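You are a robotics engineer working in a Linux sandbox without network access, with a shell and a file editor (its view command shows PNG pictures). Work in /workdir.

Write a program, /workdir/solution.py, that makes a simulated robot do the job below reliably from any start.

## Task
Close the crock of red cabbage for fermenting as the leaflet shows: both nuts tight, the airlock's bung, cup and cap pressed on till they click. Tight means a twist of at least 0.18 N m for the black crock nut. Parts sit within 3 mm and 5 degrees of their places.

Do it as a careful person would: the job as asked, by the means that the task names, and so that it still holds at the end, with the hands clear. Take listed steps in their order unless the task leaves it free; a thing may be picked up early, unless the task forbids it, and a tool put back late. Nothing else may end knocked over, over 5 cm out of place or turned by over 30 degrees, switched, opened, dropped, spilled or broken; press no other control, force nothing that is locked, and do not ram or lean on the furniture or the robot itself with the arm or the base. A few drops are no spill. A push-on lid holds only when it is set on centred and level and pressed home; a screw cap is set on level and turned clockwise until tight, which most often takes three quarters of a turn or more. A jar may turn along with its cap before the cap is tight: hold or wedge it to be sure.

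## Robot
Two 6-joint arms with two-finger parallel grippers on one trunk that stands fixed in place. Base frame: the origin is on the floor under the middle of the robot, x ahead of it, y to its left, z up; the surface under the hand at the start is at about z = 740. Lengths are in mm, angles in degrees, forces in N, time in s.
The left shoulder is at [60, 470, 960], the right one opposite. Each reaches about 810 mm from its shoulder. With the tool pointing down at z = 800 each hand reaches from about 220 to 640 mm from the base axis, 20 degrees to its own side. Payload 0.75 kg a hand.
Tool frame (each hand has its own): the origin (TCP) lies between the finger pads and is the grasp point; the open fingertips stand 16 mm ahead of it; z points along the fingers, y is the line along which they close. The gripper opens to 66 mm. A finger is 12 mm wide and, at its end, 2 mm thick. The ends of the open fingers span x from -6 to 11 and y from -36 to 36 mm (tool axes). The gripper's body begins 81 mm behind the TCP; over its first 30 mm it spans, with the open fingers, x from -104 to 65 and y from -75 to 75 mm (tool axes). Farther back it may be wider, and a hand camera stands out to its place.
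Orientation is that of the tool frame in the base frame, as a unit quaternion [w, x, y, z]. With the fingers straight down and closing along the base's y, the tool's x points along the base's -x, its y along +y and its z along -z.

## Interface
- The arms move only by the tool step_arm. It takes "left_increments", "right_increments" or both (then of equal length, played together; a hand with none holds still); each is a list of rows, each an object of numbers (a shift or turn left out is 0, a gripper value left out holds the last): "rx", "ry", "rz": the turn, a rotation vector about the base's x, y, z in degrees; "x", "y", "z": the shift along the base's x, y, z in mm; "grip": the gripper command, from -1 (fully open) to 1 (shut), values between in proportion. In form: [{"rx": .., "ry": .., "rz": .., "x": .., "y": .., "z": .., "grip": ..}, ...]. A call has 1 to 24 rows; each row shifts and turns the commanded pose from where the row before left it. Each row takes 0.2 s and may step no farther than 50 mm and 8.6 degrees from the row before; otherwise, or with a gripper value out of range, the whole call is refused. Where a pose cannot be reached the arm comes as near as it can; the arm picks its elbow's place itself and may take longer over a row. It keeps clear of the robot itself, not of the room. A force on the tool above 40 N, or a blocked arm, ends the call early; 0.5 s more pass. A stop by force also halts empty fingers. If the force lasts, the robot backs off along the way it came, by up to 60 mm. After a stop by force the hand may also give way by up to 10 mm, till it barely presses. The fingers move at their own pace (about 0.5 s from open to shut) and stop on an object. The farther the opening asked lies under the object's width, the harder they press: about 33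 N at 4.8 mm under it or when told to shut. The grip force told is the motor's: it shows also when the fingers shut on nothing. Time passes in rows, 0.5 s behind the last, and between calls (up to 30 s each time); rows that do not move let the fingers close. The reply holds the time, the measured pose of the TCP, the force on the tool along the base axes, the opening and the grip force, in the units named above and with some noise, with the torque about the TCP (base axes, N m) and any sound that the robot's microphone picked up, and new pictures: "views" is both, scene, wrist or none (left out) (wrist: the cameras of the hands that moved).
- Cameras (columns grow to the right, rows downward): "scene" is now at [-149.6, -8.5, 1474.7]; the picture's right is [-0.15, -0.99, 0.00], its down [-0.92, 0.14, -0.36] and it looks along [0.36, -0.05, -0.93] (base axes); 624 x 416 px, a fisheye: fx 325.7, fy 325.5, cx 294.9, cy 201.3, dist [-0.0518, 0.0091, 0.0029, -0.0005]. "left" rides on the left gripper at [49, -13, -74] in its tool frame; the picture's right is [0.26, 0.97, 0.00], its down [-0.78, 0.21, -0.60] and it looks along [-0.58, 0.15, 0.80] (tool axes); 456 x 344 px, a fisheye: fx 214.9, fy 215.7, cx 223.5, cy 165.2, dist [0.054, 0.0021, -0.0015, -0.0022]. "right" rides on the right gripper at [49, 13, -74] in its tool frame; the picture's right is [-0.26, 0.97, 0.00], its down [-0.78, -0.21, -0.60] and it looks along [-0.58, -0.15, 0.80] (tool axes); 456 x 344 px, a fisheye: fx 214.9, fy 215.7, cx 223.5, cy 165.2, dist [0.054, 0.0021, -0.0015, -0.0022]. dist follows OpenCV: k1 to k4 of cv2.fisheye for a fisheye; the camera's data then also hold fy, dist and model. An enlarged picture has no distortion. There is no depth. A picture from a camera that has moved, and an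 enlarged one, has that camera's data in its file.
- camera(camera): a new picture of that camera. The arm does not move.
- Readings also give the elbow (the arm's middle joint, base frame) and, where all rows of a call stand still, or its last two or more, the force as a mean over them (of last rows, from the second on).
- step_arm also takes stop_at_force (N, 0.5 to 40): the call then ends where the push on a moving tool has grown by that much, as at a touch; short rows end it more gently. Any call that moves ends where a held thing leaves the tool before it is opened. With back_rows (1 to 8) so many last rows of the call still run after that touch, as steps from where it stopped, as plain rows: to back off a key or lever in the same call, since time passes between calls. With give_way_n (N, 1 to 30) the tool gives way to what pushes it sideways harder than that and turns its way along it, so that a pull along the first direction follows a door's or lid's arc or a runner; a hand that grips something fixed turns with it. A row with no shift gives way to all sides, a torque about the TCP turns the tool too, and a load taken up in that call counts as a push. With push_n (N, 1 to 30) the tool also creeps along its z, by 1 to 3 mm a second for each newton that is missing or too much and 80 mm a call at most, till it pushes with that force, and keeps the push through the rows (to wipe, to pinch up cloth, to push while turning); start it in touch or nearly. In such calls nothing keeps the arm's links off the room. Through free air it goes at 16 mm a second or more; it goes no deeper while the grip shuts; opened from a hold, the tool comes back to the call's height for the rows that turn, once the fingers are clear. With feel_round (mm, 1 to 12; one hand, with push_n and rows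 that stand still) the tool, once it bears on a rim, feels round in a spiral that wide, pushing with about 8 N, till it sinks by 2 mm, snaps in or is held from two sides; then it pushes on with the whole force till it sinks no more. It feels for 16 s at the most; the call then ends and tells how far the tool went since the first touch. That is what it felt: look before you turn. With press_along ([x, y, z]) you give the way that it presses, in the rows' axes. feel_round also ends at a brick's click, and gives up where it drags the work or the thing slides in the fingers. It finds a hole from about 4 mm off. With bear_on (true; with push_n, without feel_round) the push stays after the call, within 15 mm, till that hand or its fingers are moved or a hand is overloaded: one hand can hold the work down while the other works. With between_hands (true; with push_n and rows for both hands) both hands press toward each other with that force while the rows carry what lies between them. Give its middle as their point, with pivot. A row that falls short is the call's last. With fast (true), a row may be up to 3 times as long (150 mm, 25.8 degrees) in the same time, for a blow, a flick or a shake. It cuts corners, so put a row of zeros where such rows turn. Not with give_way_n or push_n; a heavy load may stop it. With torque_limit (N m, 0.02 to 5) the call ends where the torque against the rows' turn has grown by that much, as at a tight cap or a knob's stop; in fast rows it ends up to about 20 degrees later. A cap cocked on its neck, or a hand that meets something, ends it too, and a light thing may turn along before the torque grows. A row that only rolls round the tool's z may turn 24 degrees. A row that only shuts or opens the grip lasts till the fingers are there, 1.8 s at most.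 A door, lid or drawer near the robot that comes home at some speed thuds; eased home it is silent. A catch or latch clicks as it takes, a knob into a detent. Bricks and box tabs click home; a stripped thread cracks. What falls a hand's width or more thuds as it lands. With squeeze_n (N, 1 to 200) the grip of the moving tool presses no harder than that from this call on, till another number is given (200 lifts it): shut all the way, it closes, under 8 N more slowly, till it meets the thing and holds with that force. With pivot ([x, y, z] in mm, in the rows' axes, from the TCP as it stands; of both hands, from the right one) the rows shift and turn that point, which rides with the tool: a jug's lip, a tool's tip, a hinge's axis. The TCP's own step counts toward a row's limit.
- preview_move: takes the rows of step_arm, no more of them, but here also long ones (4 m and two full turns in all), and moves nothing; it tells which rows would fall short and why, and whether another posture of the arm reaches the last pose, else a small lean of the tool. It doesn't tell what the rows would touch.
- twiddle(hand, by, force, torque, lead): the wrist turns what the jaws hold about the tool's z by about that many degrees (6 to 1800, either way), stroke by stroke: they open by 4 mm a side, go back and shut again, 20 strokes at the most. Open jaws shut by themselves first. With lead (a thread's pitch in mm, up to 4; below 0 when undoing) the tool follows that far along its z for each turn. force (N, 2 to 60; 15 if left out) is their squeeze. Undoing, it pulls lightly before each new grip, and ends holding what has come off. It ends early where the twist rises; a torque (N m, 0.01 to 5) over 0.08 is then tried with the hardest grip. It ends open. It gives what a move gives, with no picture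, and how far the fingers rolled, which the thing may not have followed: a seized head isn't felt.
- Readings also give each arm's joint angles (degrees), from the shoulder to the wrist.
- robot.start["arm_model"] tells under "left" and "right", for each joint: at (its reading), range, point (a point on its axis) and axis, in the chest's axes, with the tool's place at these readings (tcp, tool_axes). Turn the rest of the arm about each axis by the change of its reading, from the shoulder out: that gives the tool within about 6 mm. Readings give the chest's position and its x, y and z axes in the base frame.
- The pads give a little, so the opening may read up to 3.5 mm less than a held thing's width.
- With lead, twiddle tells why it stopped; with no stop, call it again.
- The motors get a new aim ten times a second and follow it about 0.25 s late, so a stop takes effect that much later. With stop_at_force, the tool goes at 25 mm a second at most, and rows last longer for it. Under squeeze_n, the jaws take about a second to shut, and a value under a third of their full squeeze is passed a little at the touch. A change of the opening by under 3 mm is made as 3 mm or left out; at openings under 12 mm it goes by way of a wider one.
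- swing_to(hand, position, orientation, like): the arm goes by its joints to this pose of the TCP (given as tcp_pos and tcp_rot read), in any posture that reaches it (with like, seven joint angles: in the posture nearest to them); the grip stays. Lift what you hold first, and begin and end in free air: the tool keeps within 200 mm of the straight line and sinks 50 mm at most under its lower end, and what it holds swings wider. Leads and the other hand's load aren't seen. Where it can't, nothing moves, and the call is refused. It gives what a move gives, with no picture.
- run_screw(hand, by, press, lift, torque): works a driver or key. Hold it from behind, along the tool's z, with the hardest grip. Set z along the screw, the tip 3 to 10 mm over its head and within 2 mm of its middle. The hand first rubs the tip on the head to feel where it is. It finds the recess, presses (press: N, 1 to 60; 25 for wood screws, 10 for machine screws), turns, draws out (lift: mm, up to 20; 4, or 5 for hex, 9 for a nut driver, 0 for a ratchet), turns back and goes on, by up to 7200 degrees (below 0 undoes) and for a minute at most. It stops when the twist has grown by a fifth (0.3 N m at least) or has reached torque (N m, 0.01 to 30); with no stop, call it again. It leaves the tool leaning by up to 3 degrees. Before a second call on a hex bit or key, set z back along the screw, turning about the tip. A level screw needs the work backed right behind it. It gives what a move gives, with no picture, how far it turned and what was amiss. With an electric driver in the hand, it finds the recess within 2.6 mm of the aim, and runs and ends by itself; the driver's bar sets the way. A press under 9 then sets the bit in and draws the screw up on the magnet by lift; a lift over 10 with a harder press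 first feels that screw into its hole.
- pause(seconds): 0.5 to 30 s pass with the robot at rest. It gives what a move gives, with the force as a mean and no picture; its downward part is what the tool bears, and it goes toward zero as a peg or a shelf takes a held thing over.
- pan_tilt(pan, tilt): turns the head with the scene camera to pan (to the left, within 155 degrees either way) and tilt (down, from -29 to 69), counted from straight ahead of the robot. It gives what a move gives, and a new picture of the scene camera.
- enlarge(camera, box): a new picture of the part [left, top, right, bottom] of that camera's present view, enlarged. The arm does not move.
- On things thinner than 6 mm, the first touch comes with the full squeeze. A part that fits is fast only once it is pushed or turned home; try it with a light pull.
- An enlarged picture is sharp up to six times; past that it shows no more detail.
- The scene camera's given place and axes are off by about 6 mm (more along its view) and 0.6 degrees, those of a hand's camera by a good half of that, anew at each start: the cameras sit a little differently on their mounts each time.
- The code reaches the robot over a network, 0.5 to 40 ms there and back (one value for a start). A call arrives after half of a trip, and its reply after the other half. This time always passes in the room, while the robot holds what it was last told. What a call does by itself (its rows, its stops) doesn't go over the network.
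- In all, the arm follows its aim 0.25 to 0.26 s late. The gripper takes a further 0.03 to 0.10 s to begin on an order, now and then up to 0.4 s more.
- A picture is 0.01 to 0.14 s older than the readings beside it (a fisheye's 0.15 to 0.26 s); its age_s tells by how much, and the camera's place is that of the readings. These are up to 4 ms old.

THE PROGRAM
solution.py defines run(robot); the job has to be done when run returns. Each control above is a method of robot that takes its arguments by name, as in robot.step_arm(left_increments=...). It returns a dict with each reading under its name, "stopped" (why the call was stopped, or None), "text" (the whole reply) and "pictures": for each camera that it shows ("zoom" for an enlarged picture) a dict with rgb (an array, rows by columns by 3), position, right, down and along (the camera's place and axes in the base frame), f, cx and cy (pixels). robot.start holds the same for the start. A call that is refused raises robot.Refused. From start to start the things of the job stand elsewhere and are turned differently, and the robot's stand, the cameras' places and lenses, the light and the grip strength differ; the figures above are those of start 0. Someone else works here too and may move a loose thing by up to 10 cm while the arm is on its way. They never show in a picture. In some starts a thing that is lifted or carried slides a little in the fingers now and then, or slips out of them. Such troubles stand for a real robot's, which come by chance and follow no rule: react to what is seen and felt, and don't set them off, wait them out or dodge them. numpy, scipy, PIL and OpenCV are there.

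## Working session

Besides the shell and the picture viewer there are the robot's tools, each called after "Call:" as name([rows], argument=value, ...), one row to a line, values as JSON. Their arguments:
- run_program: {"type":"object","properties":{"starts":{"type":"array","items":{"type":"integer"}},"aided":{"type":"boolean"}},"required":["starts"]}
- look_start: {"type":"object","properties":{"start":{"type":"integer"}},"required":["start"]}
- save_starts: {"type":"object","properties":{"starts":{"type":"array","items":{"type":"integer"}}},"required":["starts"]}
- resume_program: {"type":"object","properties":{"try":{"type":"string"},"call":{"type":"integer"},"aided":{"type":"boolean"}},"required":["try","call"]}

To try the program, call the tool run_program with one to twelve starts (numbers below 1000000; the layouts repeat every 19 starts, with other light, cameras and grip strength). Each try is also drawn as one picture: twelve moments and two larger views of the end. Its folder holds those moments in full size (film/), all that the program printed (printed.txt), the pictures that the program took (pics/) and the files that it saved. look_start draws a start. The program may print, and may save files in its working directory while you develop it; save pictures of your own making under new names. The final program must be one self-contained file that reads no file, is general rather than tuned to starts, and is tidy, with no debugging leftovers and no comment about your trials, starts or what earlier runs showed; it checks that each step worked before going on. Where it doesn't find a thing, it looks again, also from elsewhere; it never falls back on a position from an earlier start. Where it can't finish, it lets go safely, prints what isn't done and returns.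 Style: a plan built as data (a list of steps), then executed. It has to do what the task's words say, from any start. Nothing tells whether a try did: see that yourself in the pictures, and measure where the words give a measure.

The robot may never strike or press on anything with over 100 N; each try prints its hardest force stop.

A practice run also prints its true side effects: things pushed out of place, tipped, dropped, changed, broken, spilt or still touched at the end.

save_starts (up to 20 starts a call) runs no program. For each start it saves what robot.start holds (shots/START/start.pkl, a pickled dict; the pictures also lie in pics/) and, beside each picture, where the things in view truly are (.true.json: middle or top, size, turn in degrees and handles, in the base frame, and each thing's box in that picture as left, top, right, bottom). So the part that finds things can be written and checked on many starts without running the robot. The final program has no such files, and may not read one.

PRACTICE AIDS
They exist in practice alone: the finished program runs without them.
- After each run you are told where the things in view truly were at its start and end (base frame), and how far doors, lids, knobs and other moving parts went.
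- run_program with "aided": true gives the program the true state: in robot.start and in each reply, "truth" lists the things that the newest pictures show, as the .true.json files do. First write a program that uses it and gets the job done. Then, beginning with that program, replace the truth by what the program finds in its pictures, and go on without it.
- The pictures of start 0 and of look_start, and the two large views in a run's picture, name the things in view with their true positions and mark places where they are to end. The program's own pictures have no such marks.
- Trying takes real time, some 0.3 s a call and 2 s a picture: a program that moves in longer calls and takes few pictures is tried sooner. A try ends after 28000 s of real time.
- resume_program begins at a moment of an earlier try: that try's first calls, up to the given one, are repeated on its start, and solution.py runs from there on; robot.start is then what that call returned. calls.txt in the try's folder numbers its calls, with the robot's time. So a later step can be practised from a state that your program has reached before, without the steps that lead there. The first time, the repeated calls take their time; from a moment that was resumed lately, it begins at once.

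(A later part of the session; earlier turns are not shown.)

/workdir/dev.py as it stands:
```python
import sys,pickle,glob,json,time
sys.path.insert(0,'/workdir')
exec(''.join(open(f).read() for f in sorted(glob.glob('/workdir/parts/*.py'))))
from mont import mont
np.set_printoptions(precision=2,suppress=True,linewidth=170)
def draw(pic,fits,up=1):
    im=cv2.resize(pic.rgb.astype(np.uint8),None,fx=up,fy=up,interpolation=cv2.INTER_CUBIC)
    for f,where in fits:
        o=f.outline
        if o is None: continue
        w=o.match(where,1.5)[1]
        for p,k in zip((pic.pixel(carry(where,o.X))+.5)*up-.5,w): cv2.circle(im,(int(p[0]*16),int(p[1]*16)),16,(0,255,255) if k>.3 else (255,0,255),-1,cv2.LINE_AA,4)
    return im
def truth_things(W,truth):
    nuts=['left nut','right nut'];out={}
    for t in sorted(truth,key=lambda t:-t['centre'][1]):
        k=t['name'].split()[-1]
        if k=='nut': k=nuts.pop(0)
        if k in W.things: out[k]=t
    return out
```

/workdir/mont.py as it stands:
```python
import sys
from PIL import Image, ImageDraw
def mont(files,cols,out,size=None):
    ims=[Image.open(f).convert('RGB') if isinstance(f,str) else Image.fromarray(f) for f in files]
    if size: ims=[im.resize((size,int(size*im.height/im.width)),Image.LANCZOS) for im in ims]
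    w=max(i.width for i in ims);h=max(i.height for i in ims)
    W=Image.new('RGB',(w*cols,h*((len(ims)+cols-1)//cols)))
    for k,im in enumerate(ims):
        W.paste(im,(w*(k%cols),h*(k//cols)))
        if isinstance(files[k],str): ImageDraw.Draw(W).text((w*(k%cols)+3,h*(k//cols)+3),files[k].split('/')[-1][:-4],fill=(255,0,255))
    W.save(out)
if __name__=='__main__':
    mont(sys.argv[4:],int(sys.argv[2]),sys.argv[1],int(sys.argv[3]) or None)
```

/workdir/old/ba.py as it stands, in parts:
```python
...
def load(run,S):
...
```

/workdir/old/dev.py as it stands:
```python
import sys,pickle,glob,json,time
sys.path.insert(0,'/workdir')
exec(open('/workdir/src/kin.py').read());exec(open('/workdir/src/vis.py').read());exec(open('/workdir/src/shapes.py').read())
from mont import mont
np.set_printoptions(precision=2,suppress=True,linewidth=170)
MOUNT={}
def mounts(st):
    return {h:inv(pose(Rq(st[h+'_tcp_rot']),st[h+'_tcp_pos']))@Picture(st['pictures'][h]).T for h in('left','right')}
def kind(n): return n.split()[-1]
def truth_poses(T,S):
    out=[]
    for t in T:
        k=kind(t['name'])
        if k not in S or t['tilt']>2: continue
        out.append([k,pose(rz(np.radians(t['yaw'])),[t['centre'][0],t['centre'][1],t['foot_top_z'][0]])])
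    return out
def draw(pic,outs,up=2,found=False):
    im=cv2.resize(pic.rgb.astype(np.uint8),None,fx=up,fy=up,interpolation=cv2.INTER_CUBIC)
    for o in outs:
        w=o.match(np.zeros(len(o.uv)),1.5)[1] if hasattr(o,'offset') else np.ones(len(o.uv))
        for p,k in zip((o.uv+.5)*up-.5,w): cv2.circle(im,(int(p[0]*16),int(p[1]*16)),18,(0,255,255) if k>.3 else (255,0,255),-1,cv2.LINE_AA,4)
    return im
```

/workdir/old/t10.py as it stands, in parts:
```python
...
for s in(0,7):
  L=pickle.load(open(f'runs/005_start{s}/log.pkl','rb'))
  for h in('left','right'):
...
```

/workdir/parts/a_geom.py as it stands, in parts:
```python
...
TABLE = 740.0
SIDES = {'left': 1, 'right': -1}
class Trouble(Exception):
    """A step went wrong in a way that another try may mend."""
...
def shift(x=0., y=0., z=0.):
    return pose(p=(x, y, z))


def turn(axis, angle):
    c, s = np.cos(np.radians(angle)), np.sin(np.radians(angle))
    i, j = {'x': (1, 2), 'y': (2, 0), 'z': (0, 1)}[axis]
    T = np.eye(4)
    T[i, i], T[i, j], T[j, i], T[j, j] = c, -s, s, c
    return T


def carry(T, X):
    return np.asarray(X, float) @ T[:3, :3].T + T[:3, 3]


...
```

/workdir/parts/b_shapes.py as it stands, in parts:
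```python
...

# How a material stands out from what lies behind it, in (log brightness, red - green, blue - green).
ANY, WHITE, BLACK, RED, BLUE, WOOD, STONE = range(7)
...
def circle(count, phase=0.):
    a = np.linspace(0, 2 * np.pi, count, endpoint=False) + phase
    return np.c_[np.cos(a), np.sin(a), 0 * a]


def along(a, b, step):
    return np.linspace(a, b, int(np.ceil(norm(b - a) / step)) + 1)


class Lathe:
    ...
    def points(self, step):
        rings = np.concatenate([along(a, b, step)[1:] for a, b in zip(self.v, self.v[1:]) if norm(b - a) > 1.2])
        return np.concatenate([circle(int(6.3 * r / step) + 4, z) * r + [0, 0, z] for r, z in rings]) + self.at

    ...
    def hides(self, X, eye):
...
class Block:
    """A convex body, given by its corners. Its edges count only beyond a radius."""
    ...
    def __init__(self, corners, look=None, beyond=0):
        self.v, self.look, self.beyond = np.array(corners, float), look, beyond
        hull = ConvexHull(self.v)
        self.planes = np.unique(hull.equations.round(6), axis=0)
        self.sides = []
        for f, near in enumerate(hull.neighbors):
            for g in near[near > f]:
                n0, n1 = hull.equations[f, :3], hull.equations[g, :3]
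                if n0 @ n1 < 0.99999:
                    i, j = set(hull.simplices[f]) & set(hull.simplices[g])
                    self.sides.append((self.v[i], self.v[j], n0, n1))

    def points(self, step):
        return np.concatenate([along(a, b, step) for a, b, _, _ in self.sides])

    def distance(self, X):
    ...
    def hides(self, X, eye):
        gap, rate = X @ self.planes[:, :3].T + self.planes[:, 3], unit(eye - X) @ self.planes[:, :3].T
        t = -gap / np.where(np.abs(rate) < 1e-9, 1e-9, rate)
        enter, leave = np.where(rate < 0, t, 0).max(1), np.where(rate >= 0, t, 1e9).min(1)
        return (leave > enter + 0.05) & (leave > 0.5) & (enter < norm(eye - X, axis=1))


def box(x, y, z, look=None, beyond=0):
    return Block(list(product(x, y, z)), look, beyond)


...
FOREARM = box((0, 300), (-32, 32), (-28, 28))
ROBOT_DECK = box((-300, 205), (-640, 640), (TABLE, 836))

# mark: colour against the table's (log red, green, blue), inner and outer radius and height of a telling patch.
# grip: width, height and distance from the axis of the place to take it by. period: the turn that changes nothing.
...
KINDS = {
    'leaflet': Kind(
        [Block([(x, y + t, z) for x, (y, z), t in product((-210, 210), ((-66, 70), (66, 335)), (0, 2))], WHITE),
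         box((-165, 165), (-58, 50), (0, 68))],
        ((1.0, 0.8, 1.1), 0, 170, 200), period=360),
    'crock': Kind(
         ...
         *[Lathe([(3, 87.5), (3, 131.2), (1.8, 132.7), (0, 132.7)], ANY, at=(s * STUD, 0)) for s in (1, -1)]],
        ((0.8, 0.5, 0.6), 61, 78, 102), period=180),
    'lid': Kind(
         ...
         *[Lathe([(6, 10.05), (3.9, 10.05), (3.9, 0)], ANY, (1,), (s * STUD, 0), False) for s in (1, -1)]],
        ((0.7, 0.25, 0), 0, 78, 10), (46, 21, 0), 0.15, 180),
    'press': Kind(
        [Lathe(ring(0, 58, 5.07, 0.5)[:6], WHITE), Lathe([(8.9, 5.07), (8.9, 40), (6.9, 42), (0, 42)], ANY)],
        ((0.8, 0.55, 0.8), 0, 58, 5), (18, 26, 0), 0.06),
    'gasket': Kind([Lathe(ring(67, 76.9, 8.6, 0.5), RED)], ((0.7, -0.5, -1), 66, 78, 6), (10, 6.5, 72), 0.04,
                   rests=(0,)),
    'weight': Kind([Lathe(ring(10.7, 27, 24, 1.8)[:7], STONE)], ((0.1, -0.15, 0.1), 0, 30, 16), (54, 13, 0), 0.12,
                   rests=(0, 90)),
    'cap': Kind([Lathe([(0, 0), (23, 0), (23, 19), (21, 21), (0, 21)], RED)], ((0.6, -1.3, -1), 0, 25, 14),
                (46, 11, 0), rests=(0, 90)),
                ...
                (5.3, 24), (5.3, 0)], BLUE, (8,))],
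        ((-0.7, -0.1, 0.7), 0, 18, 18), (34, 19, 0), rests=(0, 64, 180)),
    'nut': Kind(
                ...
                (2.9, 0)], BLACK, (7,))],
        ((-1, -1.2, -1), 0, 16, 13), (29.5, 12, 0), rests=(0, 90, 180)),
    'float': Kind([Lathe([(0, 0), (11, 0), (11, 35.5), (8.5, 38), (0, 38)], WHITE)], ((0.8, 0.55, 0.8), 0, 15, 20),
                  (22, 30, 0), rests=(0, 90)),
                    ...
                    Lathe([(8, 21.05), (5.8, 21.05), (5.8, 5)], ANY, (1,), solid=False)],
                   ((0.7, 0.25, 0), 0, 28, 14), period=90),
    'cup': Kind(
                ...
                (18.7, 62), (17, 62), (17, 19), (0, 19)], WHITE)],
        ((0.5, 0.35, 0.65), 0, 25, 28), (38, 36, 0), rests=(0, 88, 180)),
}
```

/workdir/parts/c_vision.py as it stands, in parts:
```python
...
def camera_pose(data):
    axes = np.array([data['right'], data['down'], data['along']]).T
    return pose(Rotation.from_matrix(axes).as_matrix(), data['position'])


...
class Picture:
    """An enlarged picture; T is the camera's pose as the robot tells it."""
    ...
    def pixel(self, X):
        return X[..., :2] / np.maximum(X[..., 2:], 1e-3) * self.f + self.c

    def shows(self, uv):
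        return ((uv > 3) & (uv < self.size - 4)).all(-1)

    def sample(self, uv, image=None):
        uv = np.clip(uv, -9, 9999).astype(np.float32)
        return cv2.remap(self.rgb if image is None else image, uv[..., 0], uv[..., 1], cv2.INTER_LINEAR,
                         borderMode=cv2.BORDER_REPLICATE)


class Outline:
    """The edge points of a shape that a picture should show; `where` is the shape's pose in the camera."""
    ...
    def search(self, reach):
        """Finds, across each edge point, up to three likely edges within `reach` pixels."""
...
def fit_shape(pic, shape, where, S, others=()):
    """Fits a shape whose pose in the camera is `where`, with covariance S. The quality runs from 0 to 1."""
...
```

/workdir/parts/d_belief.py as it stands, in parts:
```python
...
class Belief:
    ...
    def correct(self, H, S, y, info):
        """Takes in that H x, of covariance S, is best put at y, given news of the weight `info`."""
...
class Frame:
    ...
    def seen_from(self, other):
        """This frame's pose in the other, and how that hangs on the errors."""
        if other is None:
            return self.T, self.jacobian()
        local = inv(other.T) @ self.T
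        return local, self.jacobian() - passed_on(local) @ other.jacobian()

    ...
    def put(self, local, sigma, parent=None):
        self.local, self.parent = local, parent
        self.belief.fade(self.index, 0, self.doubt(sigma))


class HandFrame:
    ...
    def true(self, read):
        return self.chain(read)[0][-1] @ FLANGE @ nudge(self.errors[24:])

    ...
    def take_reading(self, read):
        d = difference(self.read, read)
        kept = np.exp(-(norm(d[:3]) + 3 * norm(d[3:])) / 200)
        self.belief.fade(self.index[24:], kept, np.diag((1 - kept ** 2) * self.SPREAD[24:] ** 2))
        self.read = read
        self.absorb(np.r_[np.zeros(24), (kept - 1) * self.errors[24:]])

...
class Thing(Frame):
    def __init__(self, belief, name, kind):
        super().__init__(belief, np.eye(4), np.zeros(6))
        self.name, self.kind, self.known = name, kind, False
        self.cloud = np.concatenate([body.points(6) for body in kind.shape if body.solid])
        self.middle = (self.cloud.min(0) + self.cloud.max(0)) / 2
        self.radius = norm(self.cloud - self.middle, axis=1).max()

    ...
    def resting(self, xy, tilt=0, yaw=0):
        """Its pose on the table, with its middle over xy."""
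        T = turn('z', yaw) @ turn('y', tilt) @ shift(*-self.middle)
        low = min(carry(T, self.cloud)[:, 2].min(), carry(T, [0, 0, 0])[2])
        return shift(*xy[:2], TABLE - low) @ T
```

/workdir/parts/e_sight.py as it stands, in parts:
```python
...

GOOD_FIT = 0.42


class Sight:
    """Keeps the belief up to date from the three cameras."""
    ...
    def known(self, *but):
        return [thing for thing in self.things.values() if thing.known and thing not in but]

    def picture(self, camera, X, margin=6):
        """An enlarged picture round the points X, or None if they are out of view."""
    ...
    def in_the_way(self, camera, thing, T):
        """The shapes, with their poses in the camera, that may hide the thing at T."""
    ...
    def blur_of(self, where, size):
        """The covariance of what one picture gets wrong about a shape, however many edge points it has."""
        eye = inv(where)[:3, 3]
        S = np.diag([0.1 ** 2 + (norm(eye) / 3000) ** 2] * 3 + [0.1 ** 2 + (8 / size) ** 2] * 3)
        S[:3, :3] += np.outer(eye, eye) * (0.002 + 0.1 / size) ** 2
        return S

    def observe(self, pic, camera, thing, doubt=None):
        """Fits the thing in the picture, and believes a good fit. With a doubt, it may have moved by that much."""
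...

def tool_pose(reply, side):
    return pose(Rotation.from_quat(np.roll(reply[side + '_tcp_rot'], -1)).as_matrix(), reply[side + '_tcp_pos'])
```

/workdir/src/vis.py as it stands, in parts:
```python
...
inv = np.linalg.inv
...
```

View /workdir/tmp/a.png

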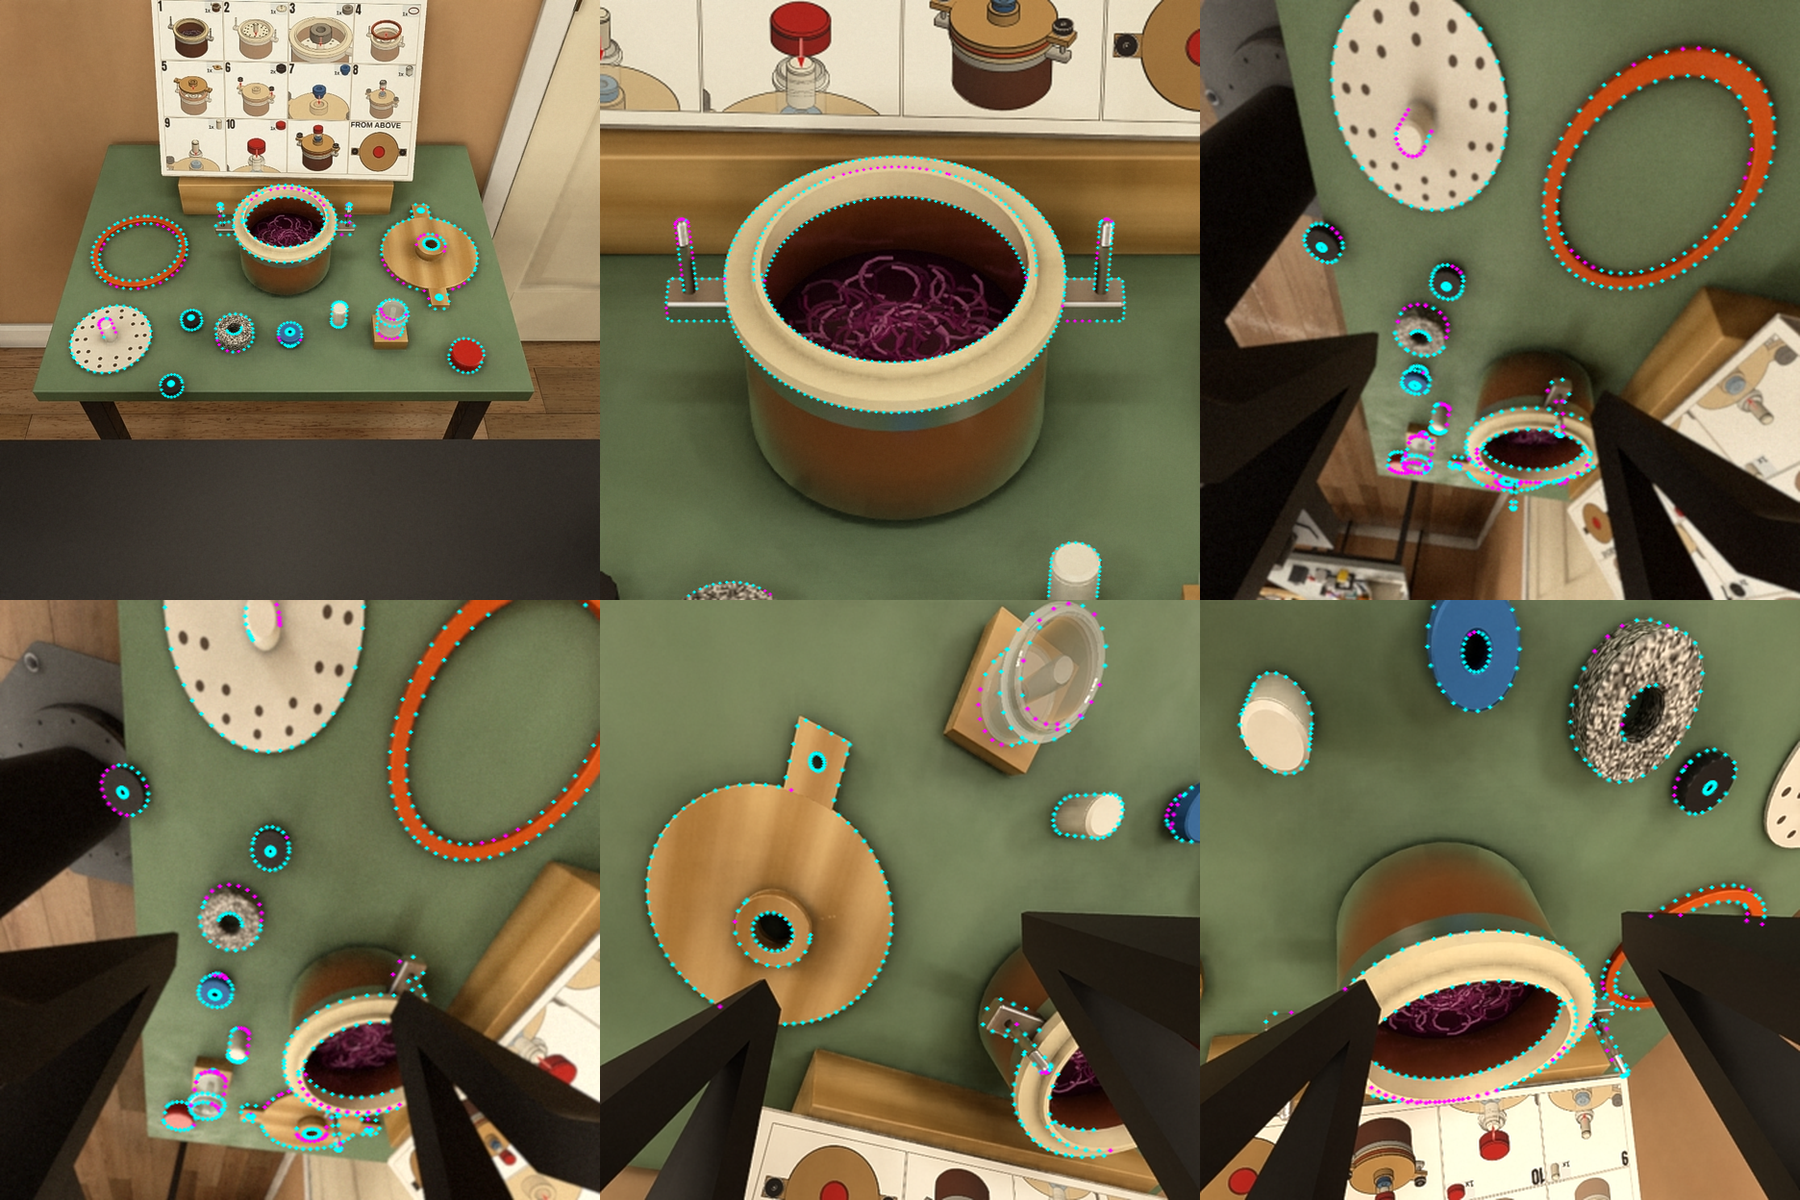

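```bash
cd /workdir && cat > t2.py <<'EOF'
from dev import *
class Fake: pass
C={};ims=[]
for f in sorted(glob.glob('runs/010_*/log.pkl')):
    L=pickle.load(open(f,'rb'));R=Fake();R.start=L[0];W=Sight(R);W.cameras['scene'].local=camera_pose(L[2]['pictures']['scene'])
    for h in SIDES: W.hands[h].take_reading(tool_pose(L[1],h))
    TT=truth_things(W,L[2]['truth']);pic=Picture(L[3]['pictures']['zoom'])
    if 'leaflet' in TT: print(TT['leaflet'])
    for k,t in TT.items():
        th=W.things[k]
        if k=='leaflet' or t['tilt']>2: continue
        th.known=True;th.put(shift(*t['centre'][:2],t['foot_top_z'][0])@turn('z',t['yaw']),(1,1,.2,.2,.2,1))
    F=[]
    for th in W.known(): f=W.observe(pic,'scene',th)
    rgb=cv2.GaussianBlur(pic.rgb,(0,0),1.2);green=(rgb[...,1]>1.08*rgb[...,0])&(rgb[...,1]>1.08*rgb[...,2]);c=np.log(rgb+12);tab=np.median(c[green],0);c-=tab
    for k,t in TT.items():
        th=W.things[k];_,a,b,z=th.kind.mark
        X=np.concatenate([circle(20)*(a+(b-a)*s) for s in(.3,.5,.65)])+[*t['centre'][:2],740+z]
        v=pic.sample(pic.pixel(carry(inv(W.cameras['scene'].T),X))[None],c)[0];v=np.c_[v.mean(1),v[:,0]-v[:,1],v[:,2]-v[:,1]]
        C.setdefault(k,[]).append(np.r_[np.median(v,0),v.std(0)])
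    C.setdefault('table',[]).append(np.r_[np.exp(tab)-12,0,0,0])
for k,v in C.items(): print(k,np.median(v,0),np.min(v,0)[:3],np.max(v,0)[:3])
print([t for t in json.load(open('shots/0/pics/000_scene.true.json'))['things'] if 'leaf' in t['name']])
EOF
python3 t2.py
```

```text
press [0.58 0.17 0.16 0.08 0.01 0.01] [0.45 0.14 0.15] [0.63 0.19 0.19]
gasket [-0.25  0.9  -0.54  0.06  0.03  0.07] [-0.39  0.85 -0.56] [-0.22  0.92 -0.49]
weight [0.14 0.18 0.17 0.36 0.01 0.02] [0.07 0.17 0.17] [0.17 0.19 0.18]
crock [0.54 0.21 0.05 0.04 0.01 0.01] [0.41 0.17 0.03] [0.6  0.22 0.08]
left nut [-0.81  0.21  0.19  0.1   0.01  0.02] [-0.93  0.18  0.16] [-0.68  0.22  0.2 ]
right nut [-0.8   0.21  0.19  0.11  0.01  0.01] [-0.87  0.18  0.17] [-0.61  0.21  0.2 ]
bung [-0.09 -0.42  0.64  0.26  0.03  0.04] [-0.14 -0.43  0.6 ] [-0.06 -0.37  0.66]
cup [0.52 0.11 0.2  0.06 0.01 0.02] [0.37 0.1  0.19] [0.6  0.13 0.23]
float [0.48 0.15 0.16 0.19 0.02 0.03] [0.36 0.13 0.14] [0.6  0.17 0.18]
lid [ 0.19  0.37 -0.2   0.23  0.03  0.06] [ 0.12  0.34 -0.21] [ 0.21  0.38 -0.19]
cap [-0.43  1.47  0.02  0.02  0.04  0.02] [-0.46  1.39  0.  ] [-0.39  1.51  0.05]
table [105.65 122.8   95.07   0.     0.     0.  ] [ 96.47 108.02  75.04] [137.93 150.23 113.4 ]
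[{'name': 'fermenting crock leaflet', 'centre': [748.0, 29.0, 943.0], 'size': [420.0, 193.0, 265.0], 'yaw': -91.0, 'tilt': 0, 'foot_top_z': [810.0, 1075.0], 'box': [150, -54, 316, 55]}]
```

```bash
cd /workdir && python3 - <<'EOF'
import re
s=open('parts/b_shapes.py').read()
for a,b in [('((1.0, 0.8, 1.1), 0, 170','((0.75, 0.17, 0.17), 0, 170'),('((0.8, 0.5, 0.6), 61','((0.54, 0.21, 0.05), 61'),('((0.7, 0.25, 0), 0, 78','((0.2, 0.37, -0.2), 0, 78'),('((0.8, 0.55, 0.8), 0, 58','((0.58, 0.17, 0.16), 0, 58'),('((0.7, -0.5, -1), 66','((-0.25, 0.9, -0.54), 66'),('((0.1, -0.15, 0.1), 0','((0.08, 0.18, 0.17), 0'),('((0.6, -1.3, -1), 0','((-0.43, 1.47, 0), 0'),('((-0.7, -0.1, 0.7), 0','((-0.09, -0.42, 0.64), 0'),('((-1, -1.2, -1), 0','((-0.8, 0.21, 0.19), 0'),('((0.8, 0.55, 0.8), 0, 15','((0.52, 0.16, 0.16), 0, 15'),('((0.7, 0.25, 0), 0, 28','((0.2, 0.37, -0.2), 0, 28'),('((0.5, 0.35, 0.65), 0','((0.5, 0.11, 0.2), 0'),
 ("(log red, green, blue)","(log brightness, red - green, blue - green)")]:
    assert a in s,a; s=s.replace(a,b)
open('parts/b_shapes.py','w').write(s)
EOF
cat > t1.py <<'EOF'
from dev import *
class Fake: pass
KINDS['leaflet']=KINDS['leaflet']._replace(shape=[box((-210,210),(0,1),(0,297),WHITE)])
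ims=[]
for s in(0,7):
    L=pickle.load(open(f'runs/005_start{s}/log.pkl','rb'));R=Fake();R.start=L[0]['r'];W=Sight(R)
    sc=[l for l in L if l['kind']=='scene'][0]['r'];W.cameras['scene'].local=camera_pose(sc['pictures']['scene'])
    TT=truth_things(W,sc['truth'])
    for k,t in TT.items():
        if t['tilt']>2 and k!='leaflet': continue
        th=W.things[k];th.known=True;th.put(shift(*t['centre'][:2],t['foot_top_z'][0])@turn('z',t['yaw']),(.5,.5,.2,.2,.2,4 if th.kind.period else .1))
    t={0:([748,29],-91),7:([746,16],-92)}[s];B=shift(*t[0],740)@turn('z',t[1]);lf=W.things['leaflet'];lf.known=True;lf.put(B@shift(0,-72,75)@turn('x',-30),(20,10,10,1,6,1))
    n=0
    for l in L:
        if l['kind']=='move':
            for h in SIDES: W.hands[h].take_reading(tool_pose(l['r'],h))
        if l['kind']!='zoom': continue
        c=l['cam'];pic=Picture(l['r']['pictures']['zoom']);n+=1
        if c in SIDES: W.hands[c].take_reading(pic.T@inv(W.mounts[c]))
        for th in sorted(W.known(),key=lambda t:-t.radius*(t.name!='leaflet')): f=W.observe(pic,c,th)
        if n in(1,16,52): ims.append(draw(pic,[(f,inv(W.cameras[c].T)@th.T)]));print(f.quality)
    print(carry(inv(B)@lf.T,[[0,0,0],[0,0,297]]))
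    pic=Picture([l for l in L if l['kind']=='zoom'][0]['r']['pictures']['zoom']);C=W.cameras['scene'].T
    for uv,z in(([187,221],740),([410,222],740),([300,457],833),([35,407],740),([553,406],740),([115,151],740)):
        d=C[:3,:3]@np.r_[(np.array(uv)-pic.c)/pic.f,1];X=C[:3,3]+d*(z-C[2,3])/d[2];print(X,carry(inv(B),X))
mont(ims,3,'tmp/a.png',500)
EOF
python3 t1.py
```

```text
0.9215183531411364
0.780052330619829
0.7238339981728005
[[  0.52 -97.26  75.87]
 [ -1.27  49.98 333.8 ]]
[629.51 218.42 740.  ] [-187.32 -121.78    0.  ]
[ 629.59 -153.3   740.  ] [ 184.34 -115.21    0.  ]
[173.74  20.7  833.  ] [  18.32 -574.03   93.  ]
[282.91 373.37 740.  ] [-336.2  -471.03   -0.  ]
[ 288.77 -310.21  740.  ] [ 347.18 -453.24    0.  ]
[811.12 375.8  740.  ] [-347.85   57.06    0.  ]
0.9147151008396152
0.8146942308516817
0.7236350943294106
[[  0.58 -96.93  75.81]
 [ -0.94  51.24 333.21]]
[639.96 206.4  740.  ] [-186.58 -112.62    0.  ]
[ 638.28 -171.54  740.  ] [ 191.18 -101.11    0.  ]
[175.93  10.71 833.  ] [  25.18 -569.54   93.  ]
[288.89 366.68 740.  ] [-334.51 -469.07    0.  ]
[ 289.95 -328.07  740.  ] [ 359.77 -443.77    0.  ]
[825.17 364.09 740.  ] [-350.64   66.98    0.  ]
```

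View /workdir/tmp/a.png

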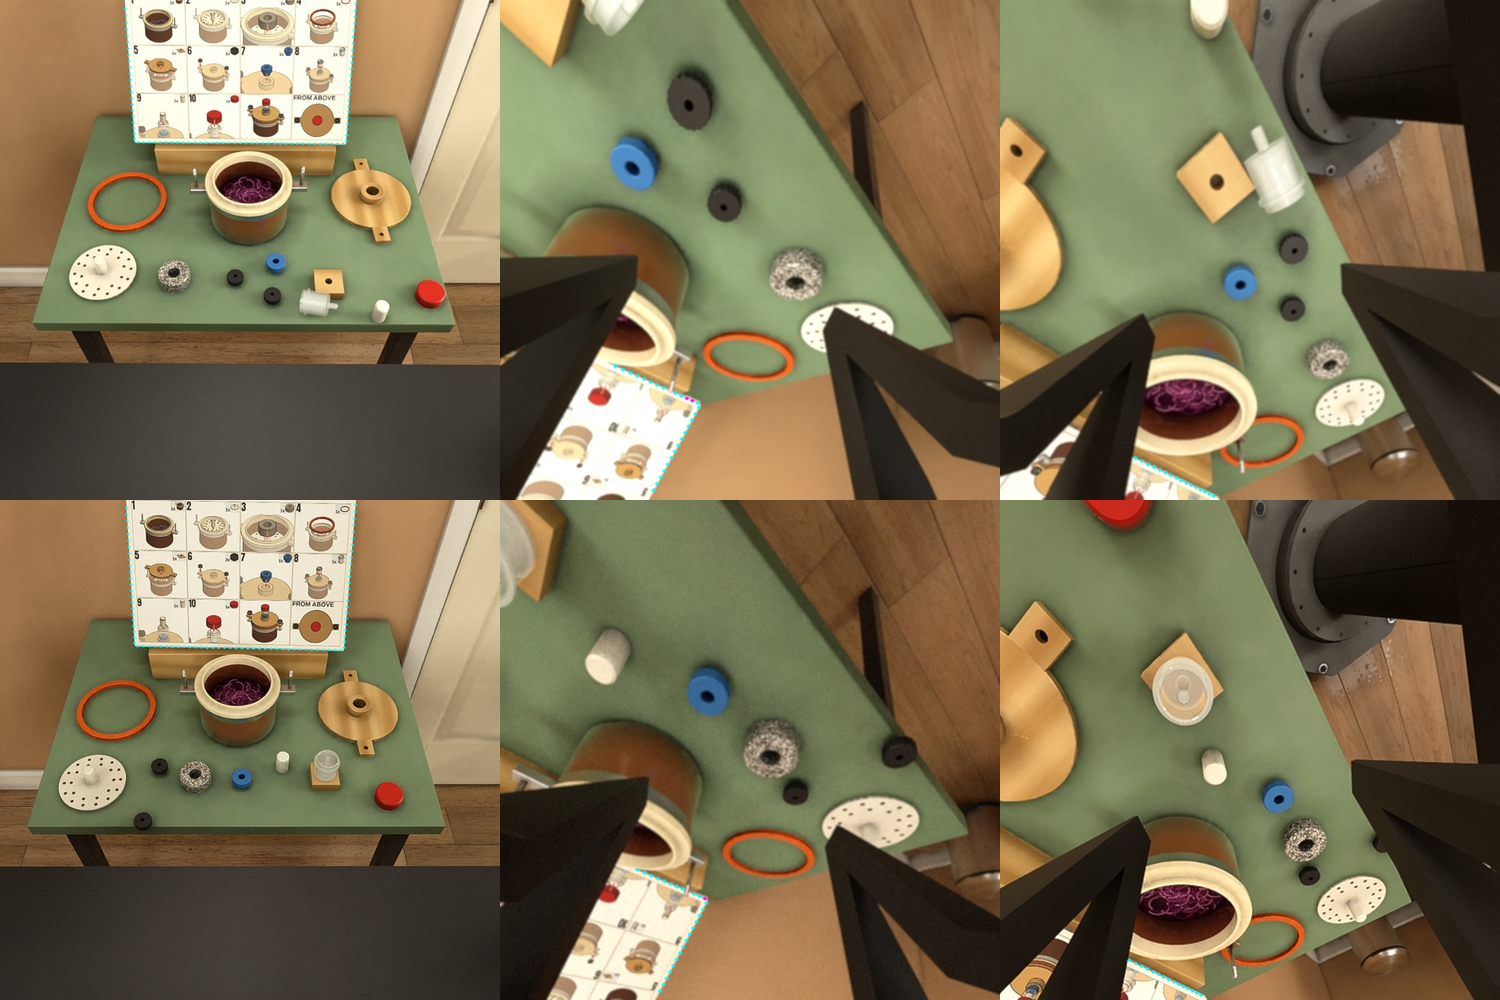

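```bash
cd /workdir && python3 - <<'EOF'
s=open('parts/b_shapes.py').read()
a=s[s.index("        [Block([(x, y + t, z)"):s.index("        ((0.75, 0.17")]
s=s.replace(a,"""        [Block([(x, y + t, z) for x, (y, z), t in product((-210, 210), ((-97, 76), (51, 333.5)), (0, 1))], WHITE),
         box((-186, 186), (-106, 60), (0, 68))],
""")
s=s.replace("""        return np.concatenate([along(a, b, step) for a, b, _, _ in self.sides])
""","""        X = np.concatenate([along(p, q, step / 2) for a, b, c in self.v[self.faces]
                            for p, q in np.linspace([a, a], [b, c], int(2 * np.ptp(self.v, axis=0).max() / step) + 2)])
        return np.r_[self.v, X[np.unique((X / step).round(), axis=0, return_index=True)[1]]]
""")
s=s.replace("        self.sides = []\n","        self.faces, self.sides = hull.simplices, []\n")
s=s.replace("box((-300, 205)","box((-300, 180)")
open('parts/b_shapes.py','w').write(s)
s=open('parts/d_belief.py').read()
s=s.replace("""        self.cloud = np.concatenate([body.points(6) for body in kind.shape if body.solid])
""","""        step = np.clip(max(np.abs(body.v).max() for body in kind.shape) / 16, 4, 20)
        self.cloud = np.concatenate([body.points(step) for body in kind.shape if body.solid])
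""")
s=s.replace("""        self.middle = (self.cloud.min(0) + self.cloud.max(0)) / 2
""","""        self.middle = np.array([0, 0, self.cloud[:, 2].max() / 2])
""")
open('parts/d_belief.py','w').write(s)
s=open('parts/e_sight.py').read()
s=s.replace('''

def tool_pose(''','''
    def overview(self):
        """A picture of all that the arms reach, and its colours against the table's. It also finds the table."""
        pic = self.picture('scene', list(product((230, 800), (-560, 560), (TABLE,))))
        rgb = cv2.GaussianBlur(pic.rgb, (0, 0), 1)
        green = cv2.morphologyEx(np.uint8(rgb[..., 1] > 1.04 * rgb[..., ::2].max(-1) + 2), cv2.MORPH_OPEN,
                                 np.ones((5, 5)))
        count, labels, stats, _ = cv2.connectedComponentsWithStats(green)
        if count < 2:
            raise Trouble('the table is not in view')
        top = labels == 1 + stats[1:, cv2.CC_STAT_AREA].argmax()
        if self.table is None:
            corners = self.on_plane(pic, cv2.convexHull(np.argwhere(top)[:, ::-1].astype(np.int32))[:, 0], TABLE)
            self.table = cv2.boxPoints(cv2.minAreaRect(corners[:, :2].astype(np.float32)))
        log = np.log(rgb + 12)
        log -= np.median(log[top], 0)
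        return pic, np.stack([log.mean(-1), log[..., 0] - log[..., 1], log[..., 2] - log[..., 1]], -1)

    def on_plane(self, pic, uv, z):
        T = self.cameras['scene'].T
        rays = np.c_[(uv - pic.c) / pic.f, np.ones(len(uv))] @ T[:3, :3].T
        return T[:3, 3] + rays * (z - T[2, 3]) / rays[:, 2:]

    def inside_table(self, xy):
        """How far a point lies inside the table's edge."""
        return cv2.pointPolygonTest(self.table, (float(xy[0]), float(xy[1])), True)

    def spots(self, pic, colours, thing):
        """Up to three places where the overview shows a patch of the thing's colour and size."""
        colour, inner, outer, height = thing.kind.mark
        cell = max(2.5, outer / 16)
        grid = np.stack(np.meshgrid(np.arange(150, 950, cell), np.arange(-750, 750, cell), [TABLE + height]), -1)[:, :, 0]
        alike = np.exp(-0.5 * (((colours - colour) / COLOUR_SPREAD) ** 2).sum(-1)).astype(np.float32)
        camera = self.cameras['scene'].T
        plan = pic.sample(pic.pixel(carry(inv(camera), grid)), alike)
        half = int((1.6 * outer + 4) / cell)
        r = np.hypot(*np.mgrid[-half:half + 1, -half:half + 1]) * cell
        patch = (r >= inner) & (r <= outer)
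        round_it = ((r > 1.2 * outer + 2) & (r < 1.6 * outer + 4)) | (r < inner - 18)
        score = cv2.filter2D(plan, -1, patch / patch.sum() - 0.8 * round_it / round_it.sum())
        peaks = (score == cv2.dilate(score, np.ones((half, half)))) & (score > 0.1)
        twins = [other for other in self.known(thing) if norm((np.array(other.kind.mark[0]) - colour) / COLOUR_SPREAD) < 2]
        found = []
        for value, X in sorted(zip(score[peaks], grid[peaks]), key=lambda peak: -peak[0]):
            behind = self.on_plane(pic, pic.pixel(carry(inv(camera), [X])), TABLE + 1)
            taken = any(body.hides(carry(inv(other.T), behind), carry(inv(other.T), camera[:3, 3]))[0]
                        for other in twins for body in other.kind.shape)
            if self.inside_table(X) > -20 and not taken and not any(norm(other.centre - X) < 16 for other in twins):
                found.append((value, X))
        return [(value, X) for value, X in found[:3] if value > 0.55 * found[0][0]]

    def find(self, thing, pic, colours):
        """Looks for the thing all over the table, in every way that it may lie."""
        kind, camera, tried = thing.kind, self.cameras['scene'], []
        thing.known = False
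        for value, X in self.spots(pic, colours, thing):
            zoom = self.picture('scene', np.r_[circle(8), [[0, 0, 0.7], [0, 0, -0.7]]] * (thing.radius + 12) + X)
            for tilt in kind.rests if zoom else ():
                lying = 0 < tilt < 180
                for yaw in range(0, 360 if lying else kind.period or 1, 30 if kind.period != 360 else 90):
                    T, leans = thing.resting(X, tilt, yaw), thing.name == 'cup'
                    sigma = np.r_[[4 + thing.radius / 10] * 2, 3 if leans else 0.2, [6 if leans else 0.2] * 2,
                                  14 if lying or kind.period else 0.1]
                    thing.put(T, sigma)
                    where, H = thing.seen_from(camera)
                    S = H @ self.belief.P @ H.T + self.blur_of(where, thing.radius)
                    fit = fit_shape(zoom, kind.shape, where, S, self.in_the_way('scene', thing, T))
                    tried.append((fit.quality + 0.3 * value - 0.03 * (tilt > 0), T, sigma, H, S, fit, zoom))
        if tried:
            _, T, sigma, H, S, fit, zoom = max(tried, key=lambda entry: entry[0])
            if fit.quality > GOOD_FIT:
                thing.put(T, sigma)
                self.belief.correct(H, S, fit.nudge, fit.info)
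                thing.known = True
        return thing.known


def tool_pose(''').replace("GOOD_FIT = 0.42\n","GOOD_FIT = 0.42\nCOLOUR_SPREAD = np.array([0.35, 0.12, 0.11])\n")
open('parts/e_sight.py','w').write(s)
EOF
cat > t2.py <<'EOF'
from dev import *
class Fake:
    def __init__(s,L): s.start=L[0];s.L=L;s.n=0
    def enlarge(s,camera,box):
        s.n+=1
        if box[2]-box[0]>300: return s.L[3]
        lens=s.L[2]['pictures']['scene'];B=np.array(box,float).reshape(2,2);uv=np.array(list(product(*B.T)))
        d=(uv-[lens['cx'],lens['cy']])/lens['f'];r=norm(d,axis=1,keepdims=True);th=r*(1+.0518*r*r);xy=d/r*np.tan(th)
        mid=(xy.min(0)+xy.max(0))/2;half=np.ptp(xy,axis=0).max()/2;f=312/half;c=312-mid*f
        g=(np.stack(np.meshgrid(np.arange(624),np.arange(624)),-1)+.5-c)/f;out=None
        for k in(3,4,5):
            p=Picture(s.L[k]['pictures']['zoom']);u=g*p.f+p.c;im=p.sample(u)
            out=im if out is None else np.where(p.shows(u)[...,None],im,out)
        return {'pictures':{'zoom':{**s.L[3]['pictures']['zoom'],'rgb':out,'f':f,'cx':c[0],'cy':c[1]}}}
ims=[]
for f in sorted(glob.glob('runs/010_*/log.pkl')):
    L=pickle.load(open(f,'rb'));R=Fake(L);W=Sight(R);W.cameras['scene'].local=camera_pose(L[2]['pictures']['scene'])
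    for h in SIDES: W.hands[h].take_reading(tool_pose(L[1],h))
    TT=truth_things(W,L[2]['truth']);t0=time.time();pic,col=W.overview();out=[]
    for k,th in W.things.items():
        sp=W.spots(pic,col,th);ok=W.find(th,pic,col)
        out.append(f"{k[:3]}:{len(sp)},{sp[0][0] if sp else 0:.1f},"+('NO' if not ok else f"{min(norm(th.centre-t['centre']) for n,t in TT.items() if n[-3:]==k[-3:]):.0f}" if k in TT else '?')+(f"/{th.tilt:.0f}" if th.tilt>2 else ''))
    print(f[-11:-8],R.n,round(time.time()-t0),' '.join(out),TT['cup']['tilt'])
    F=[(Fit(0,0,0,Outline(pic,th.kind.shape,inv(W.cameras['scene'].T)@th.T,W.in_the_way('scene',th,th.T))),inv(W.cameras['scene'].T)@th.T) for th in W.known()]
    for f,_ in F: f.outline.search(4)
    ims.append(draw(pic,F,1.5)[250:720,50:850])
mont(ims[2:8],2,'tmp/a.png');print(W.table)
EOF
python3 t2.py
```

```text
t21 20 9 lea:1,0.4,? cro:1,0.9,7 lid:1,0.7,9 pre:1,0.9,5 gas:1,0.6,6 wei:1,0.7,7 cap:1,0.6,9 bun:1,0.7,9 lef:2,0.7,9 rig:1,0.7,9 flo:3,0.7,9 hol:3,0.7,? cup:2,0.8,8/85 85
t22 20 9 lea:1,0.5,? cro:1,0.9,2 lid:1,0.7,5 pre:1,0.9,0 gas:1,0.6,1 wei:2,0.7,NO/90 cap:1,0.6,6 bun:1,0.7,5 lef:2,0.6,3 rig:1,0.6,3 flo:3,0.7,3 hol:3,0.7,? cup:1,0.8,5/80 85
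t23 21 8 lea:1,0.3,? cro:1,0.8,7 lid:1,0.7,10 pre:1,0.8,5 gas:1,0.6,3 wei:3,0.7,5 cap:1,0.6,9 bun:1,0.7,10 lef:2,0.7,7 rig:1,0.7,5 flo:3,0.6,7 hol:3,0.7,NO cup:1,0.7,10/5 0
t24 21 9 lea:1,0.3,? cro:3,0.1,NO lid:1,0.6,5 pre:1,0.8,9 gas:1,0.5,11 wei:1,0.7,9 cap:1,0.5,7 bun:1,0.6,10 lef:2,0.7,10 rig:1,0.7,8 flo:3,0.5,6 hol:3,0.7,NO cup:1,0.8,5/93 96
t27 21 10 lea:1,0.4,? cro:1,0.9,10 lid:1,0.7,12 pre:1,0.9,6 gas:1,0.6,5 wei:2,0.7,6 cap:1,0.6,11 bun:1,0.7,10 lef:2,0.7,8 rig:1,0.7,8 flo:3,0.7,8 hol:3,0.7,NO cup:2,0.8,NO/180 96
t28 19 8 lea:1,0.4,? cro:1,0.9,2 lid:1,0.7,2 pre:1,0.9,2 gas:1,0.5,3 wei:1,0.7,NO/90 cap:1,0.6,2 bun:1,0.7,3 lef:2,0.7,2 rig:1,0.6,2 flo:3,0.6,1 hol:3,0.7,? cup:1,0.8,3/87 85
t29 20 8 lea:1,0.4,? cro:1,0.9,9 lid:1,0.8,10 pre:1,0.9,7 gas:1,0.6,8 wei:2,0.7,8 cap:1,0.6,9 bun:1,0.7,9 lef:2,0.7,9 rig:1,0.7,8 flo:3,0.7,8 hol:3,0.7,NO cup:1,0.8,NO/180 102
t32 21 9 lea:1,0.4,? cro:1,0.9,5 lid:1,0.7,2 pre:1,0.9,10 gas:1,0.6,9 wei:2,0.7,7 cap:1,0.6,2 bun:1,0.7,5 lef:2,0.7,7 rig:1,0.7,6 flo:3,0.7,4 hol:3,0.7,NO cup:2,0.8,15/5 0
t33 21 9 lea:1,0.4,? cro:1,0.9,19 lid:1,0.7,19 pre:1,0.9,21 gas:1,0.6,23 wei:3,0.7,20 cap:1,0.6,17 bun:1,0.6,18 lef:2,0.6,19 rig:1,0.6,20 flo:3,0.7,16 hol:3,0.7,NO cup:1,0.8,16/5 4
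t34 21 9 lea:1,0.4,? cro:1,0.8,9 lid:1,0.7,8 pre:1,0.9,10 gas:1,0.6,9 wei:2,0.7,NO/90 cap:1,0.6,8 bun:1,0.6,8 lef:2,0.6,9 rig:1,0.6,9 flo:3,0.6,9 hol:3,0.7,? cup:2,0.7,NO/180 85
[[ 281.06  354.21]
 [ 283.68 -335.3 ]
 [ 820.04 -333.26]
 [ 817.42  356.25]]
```

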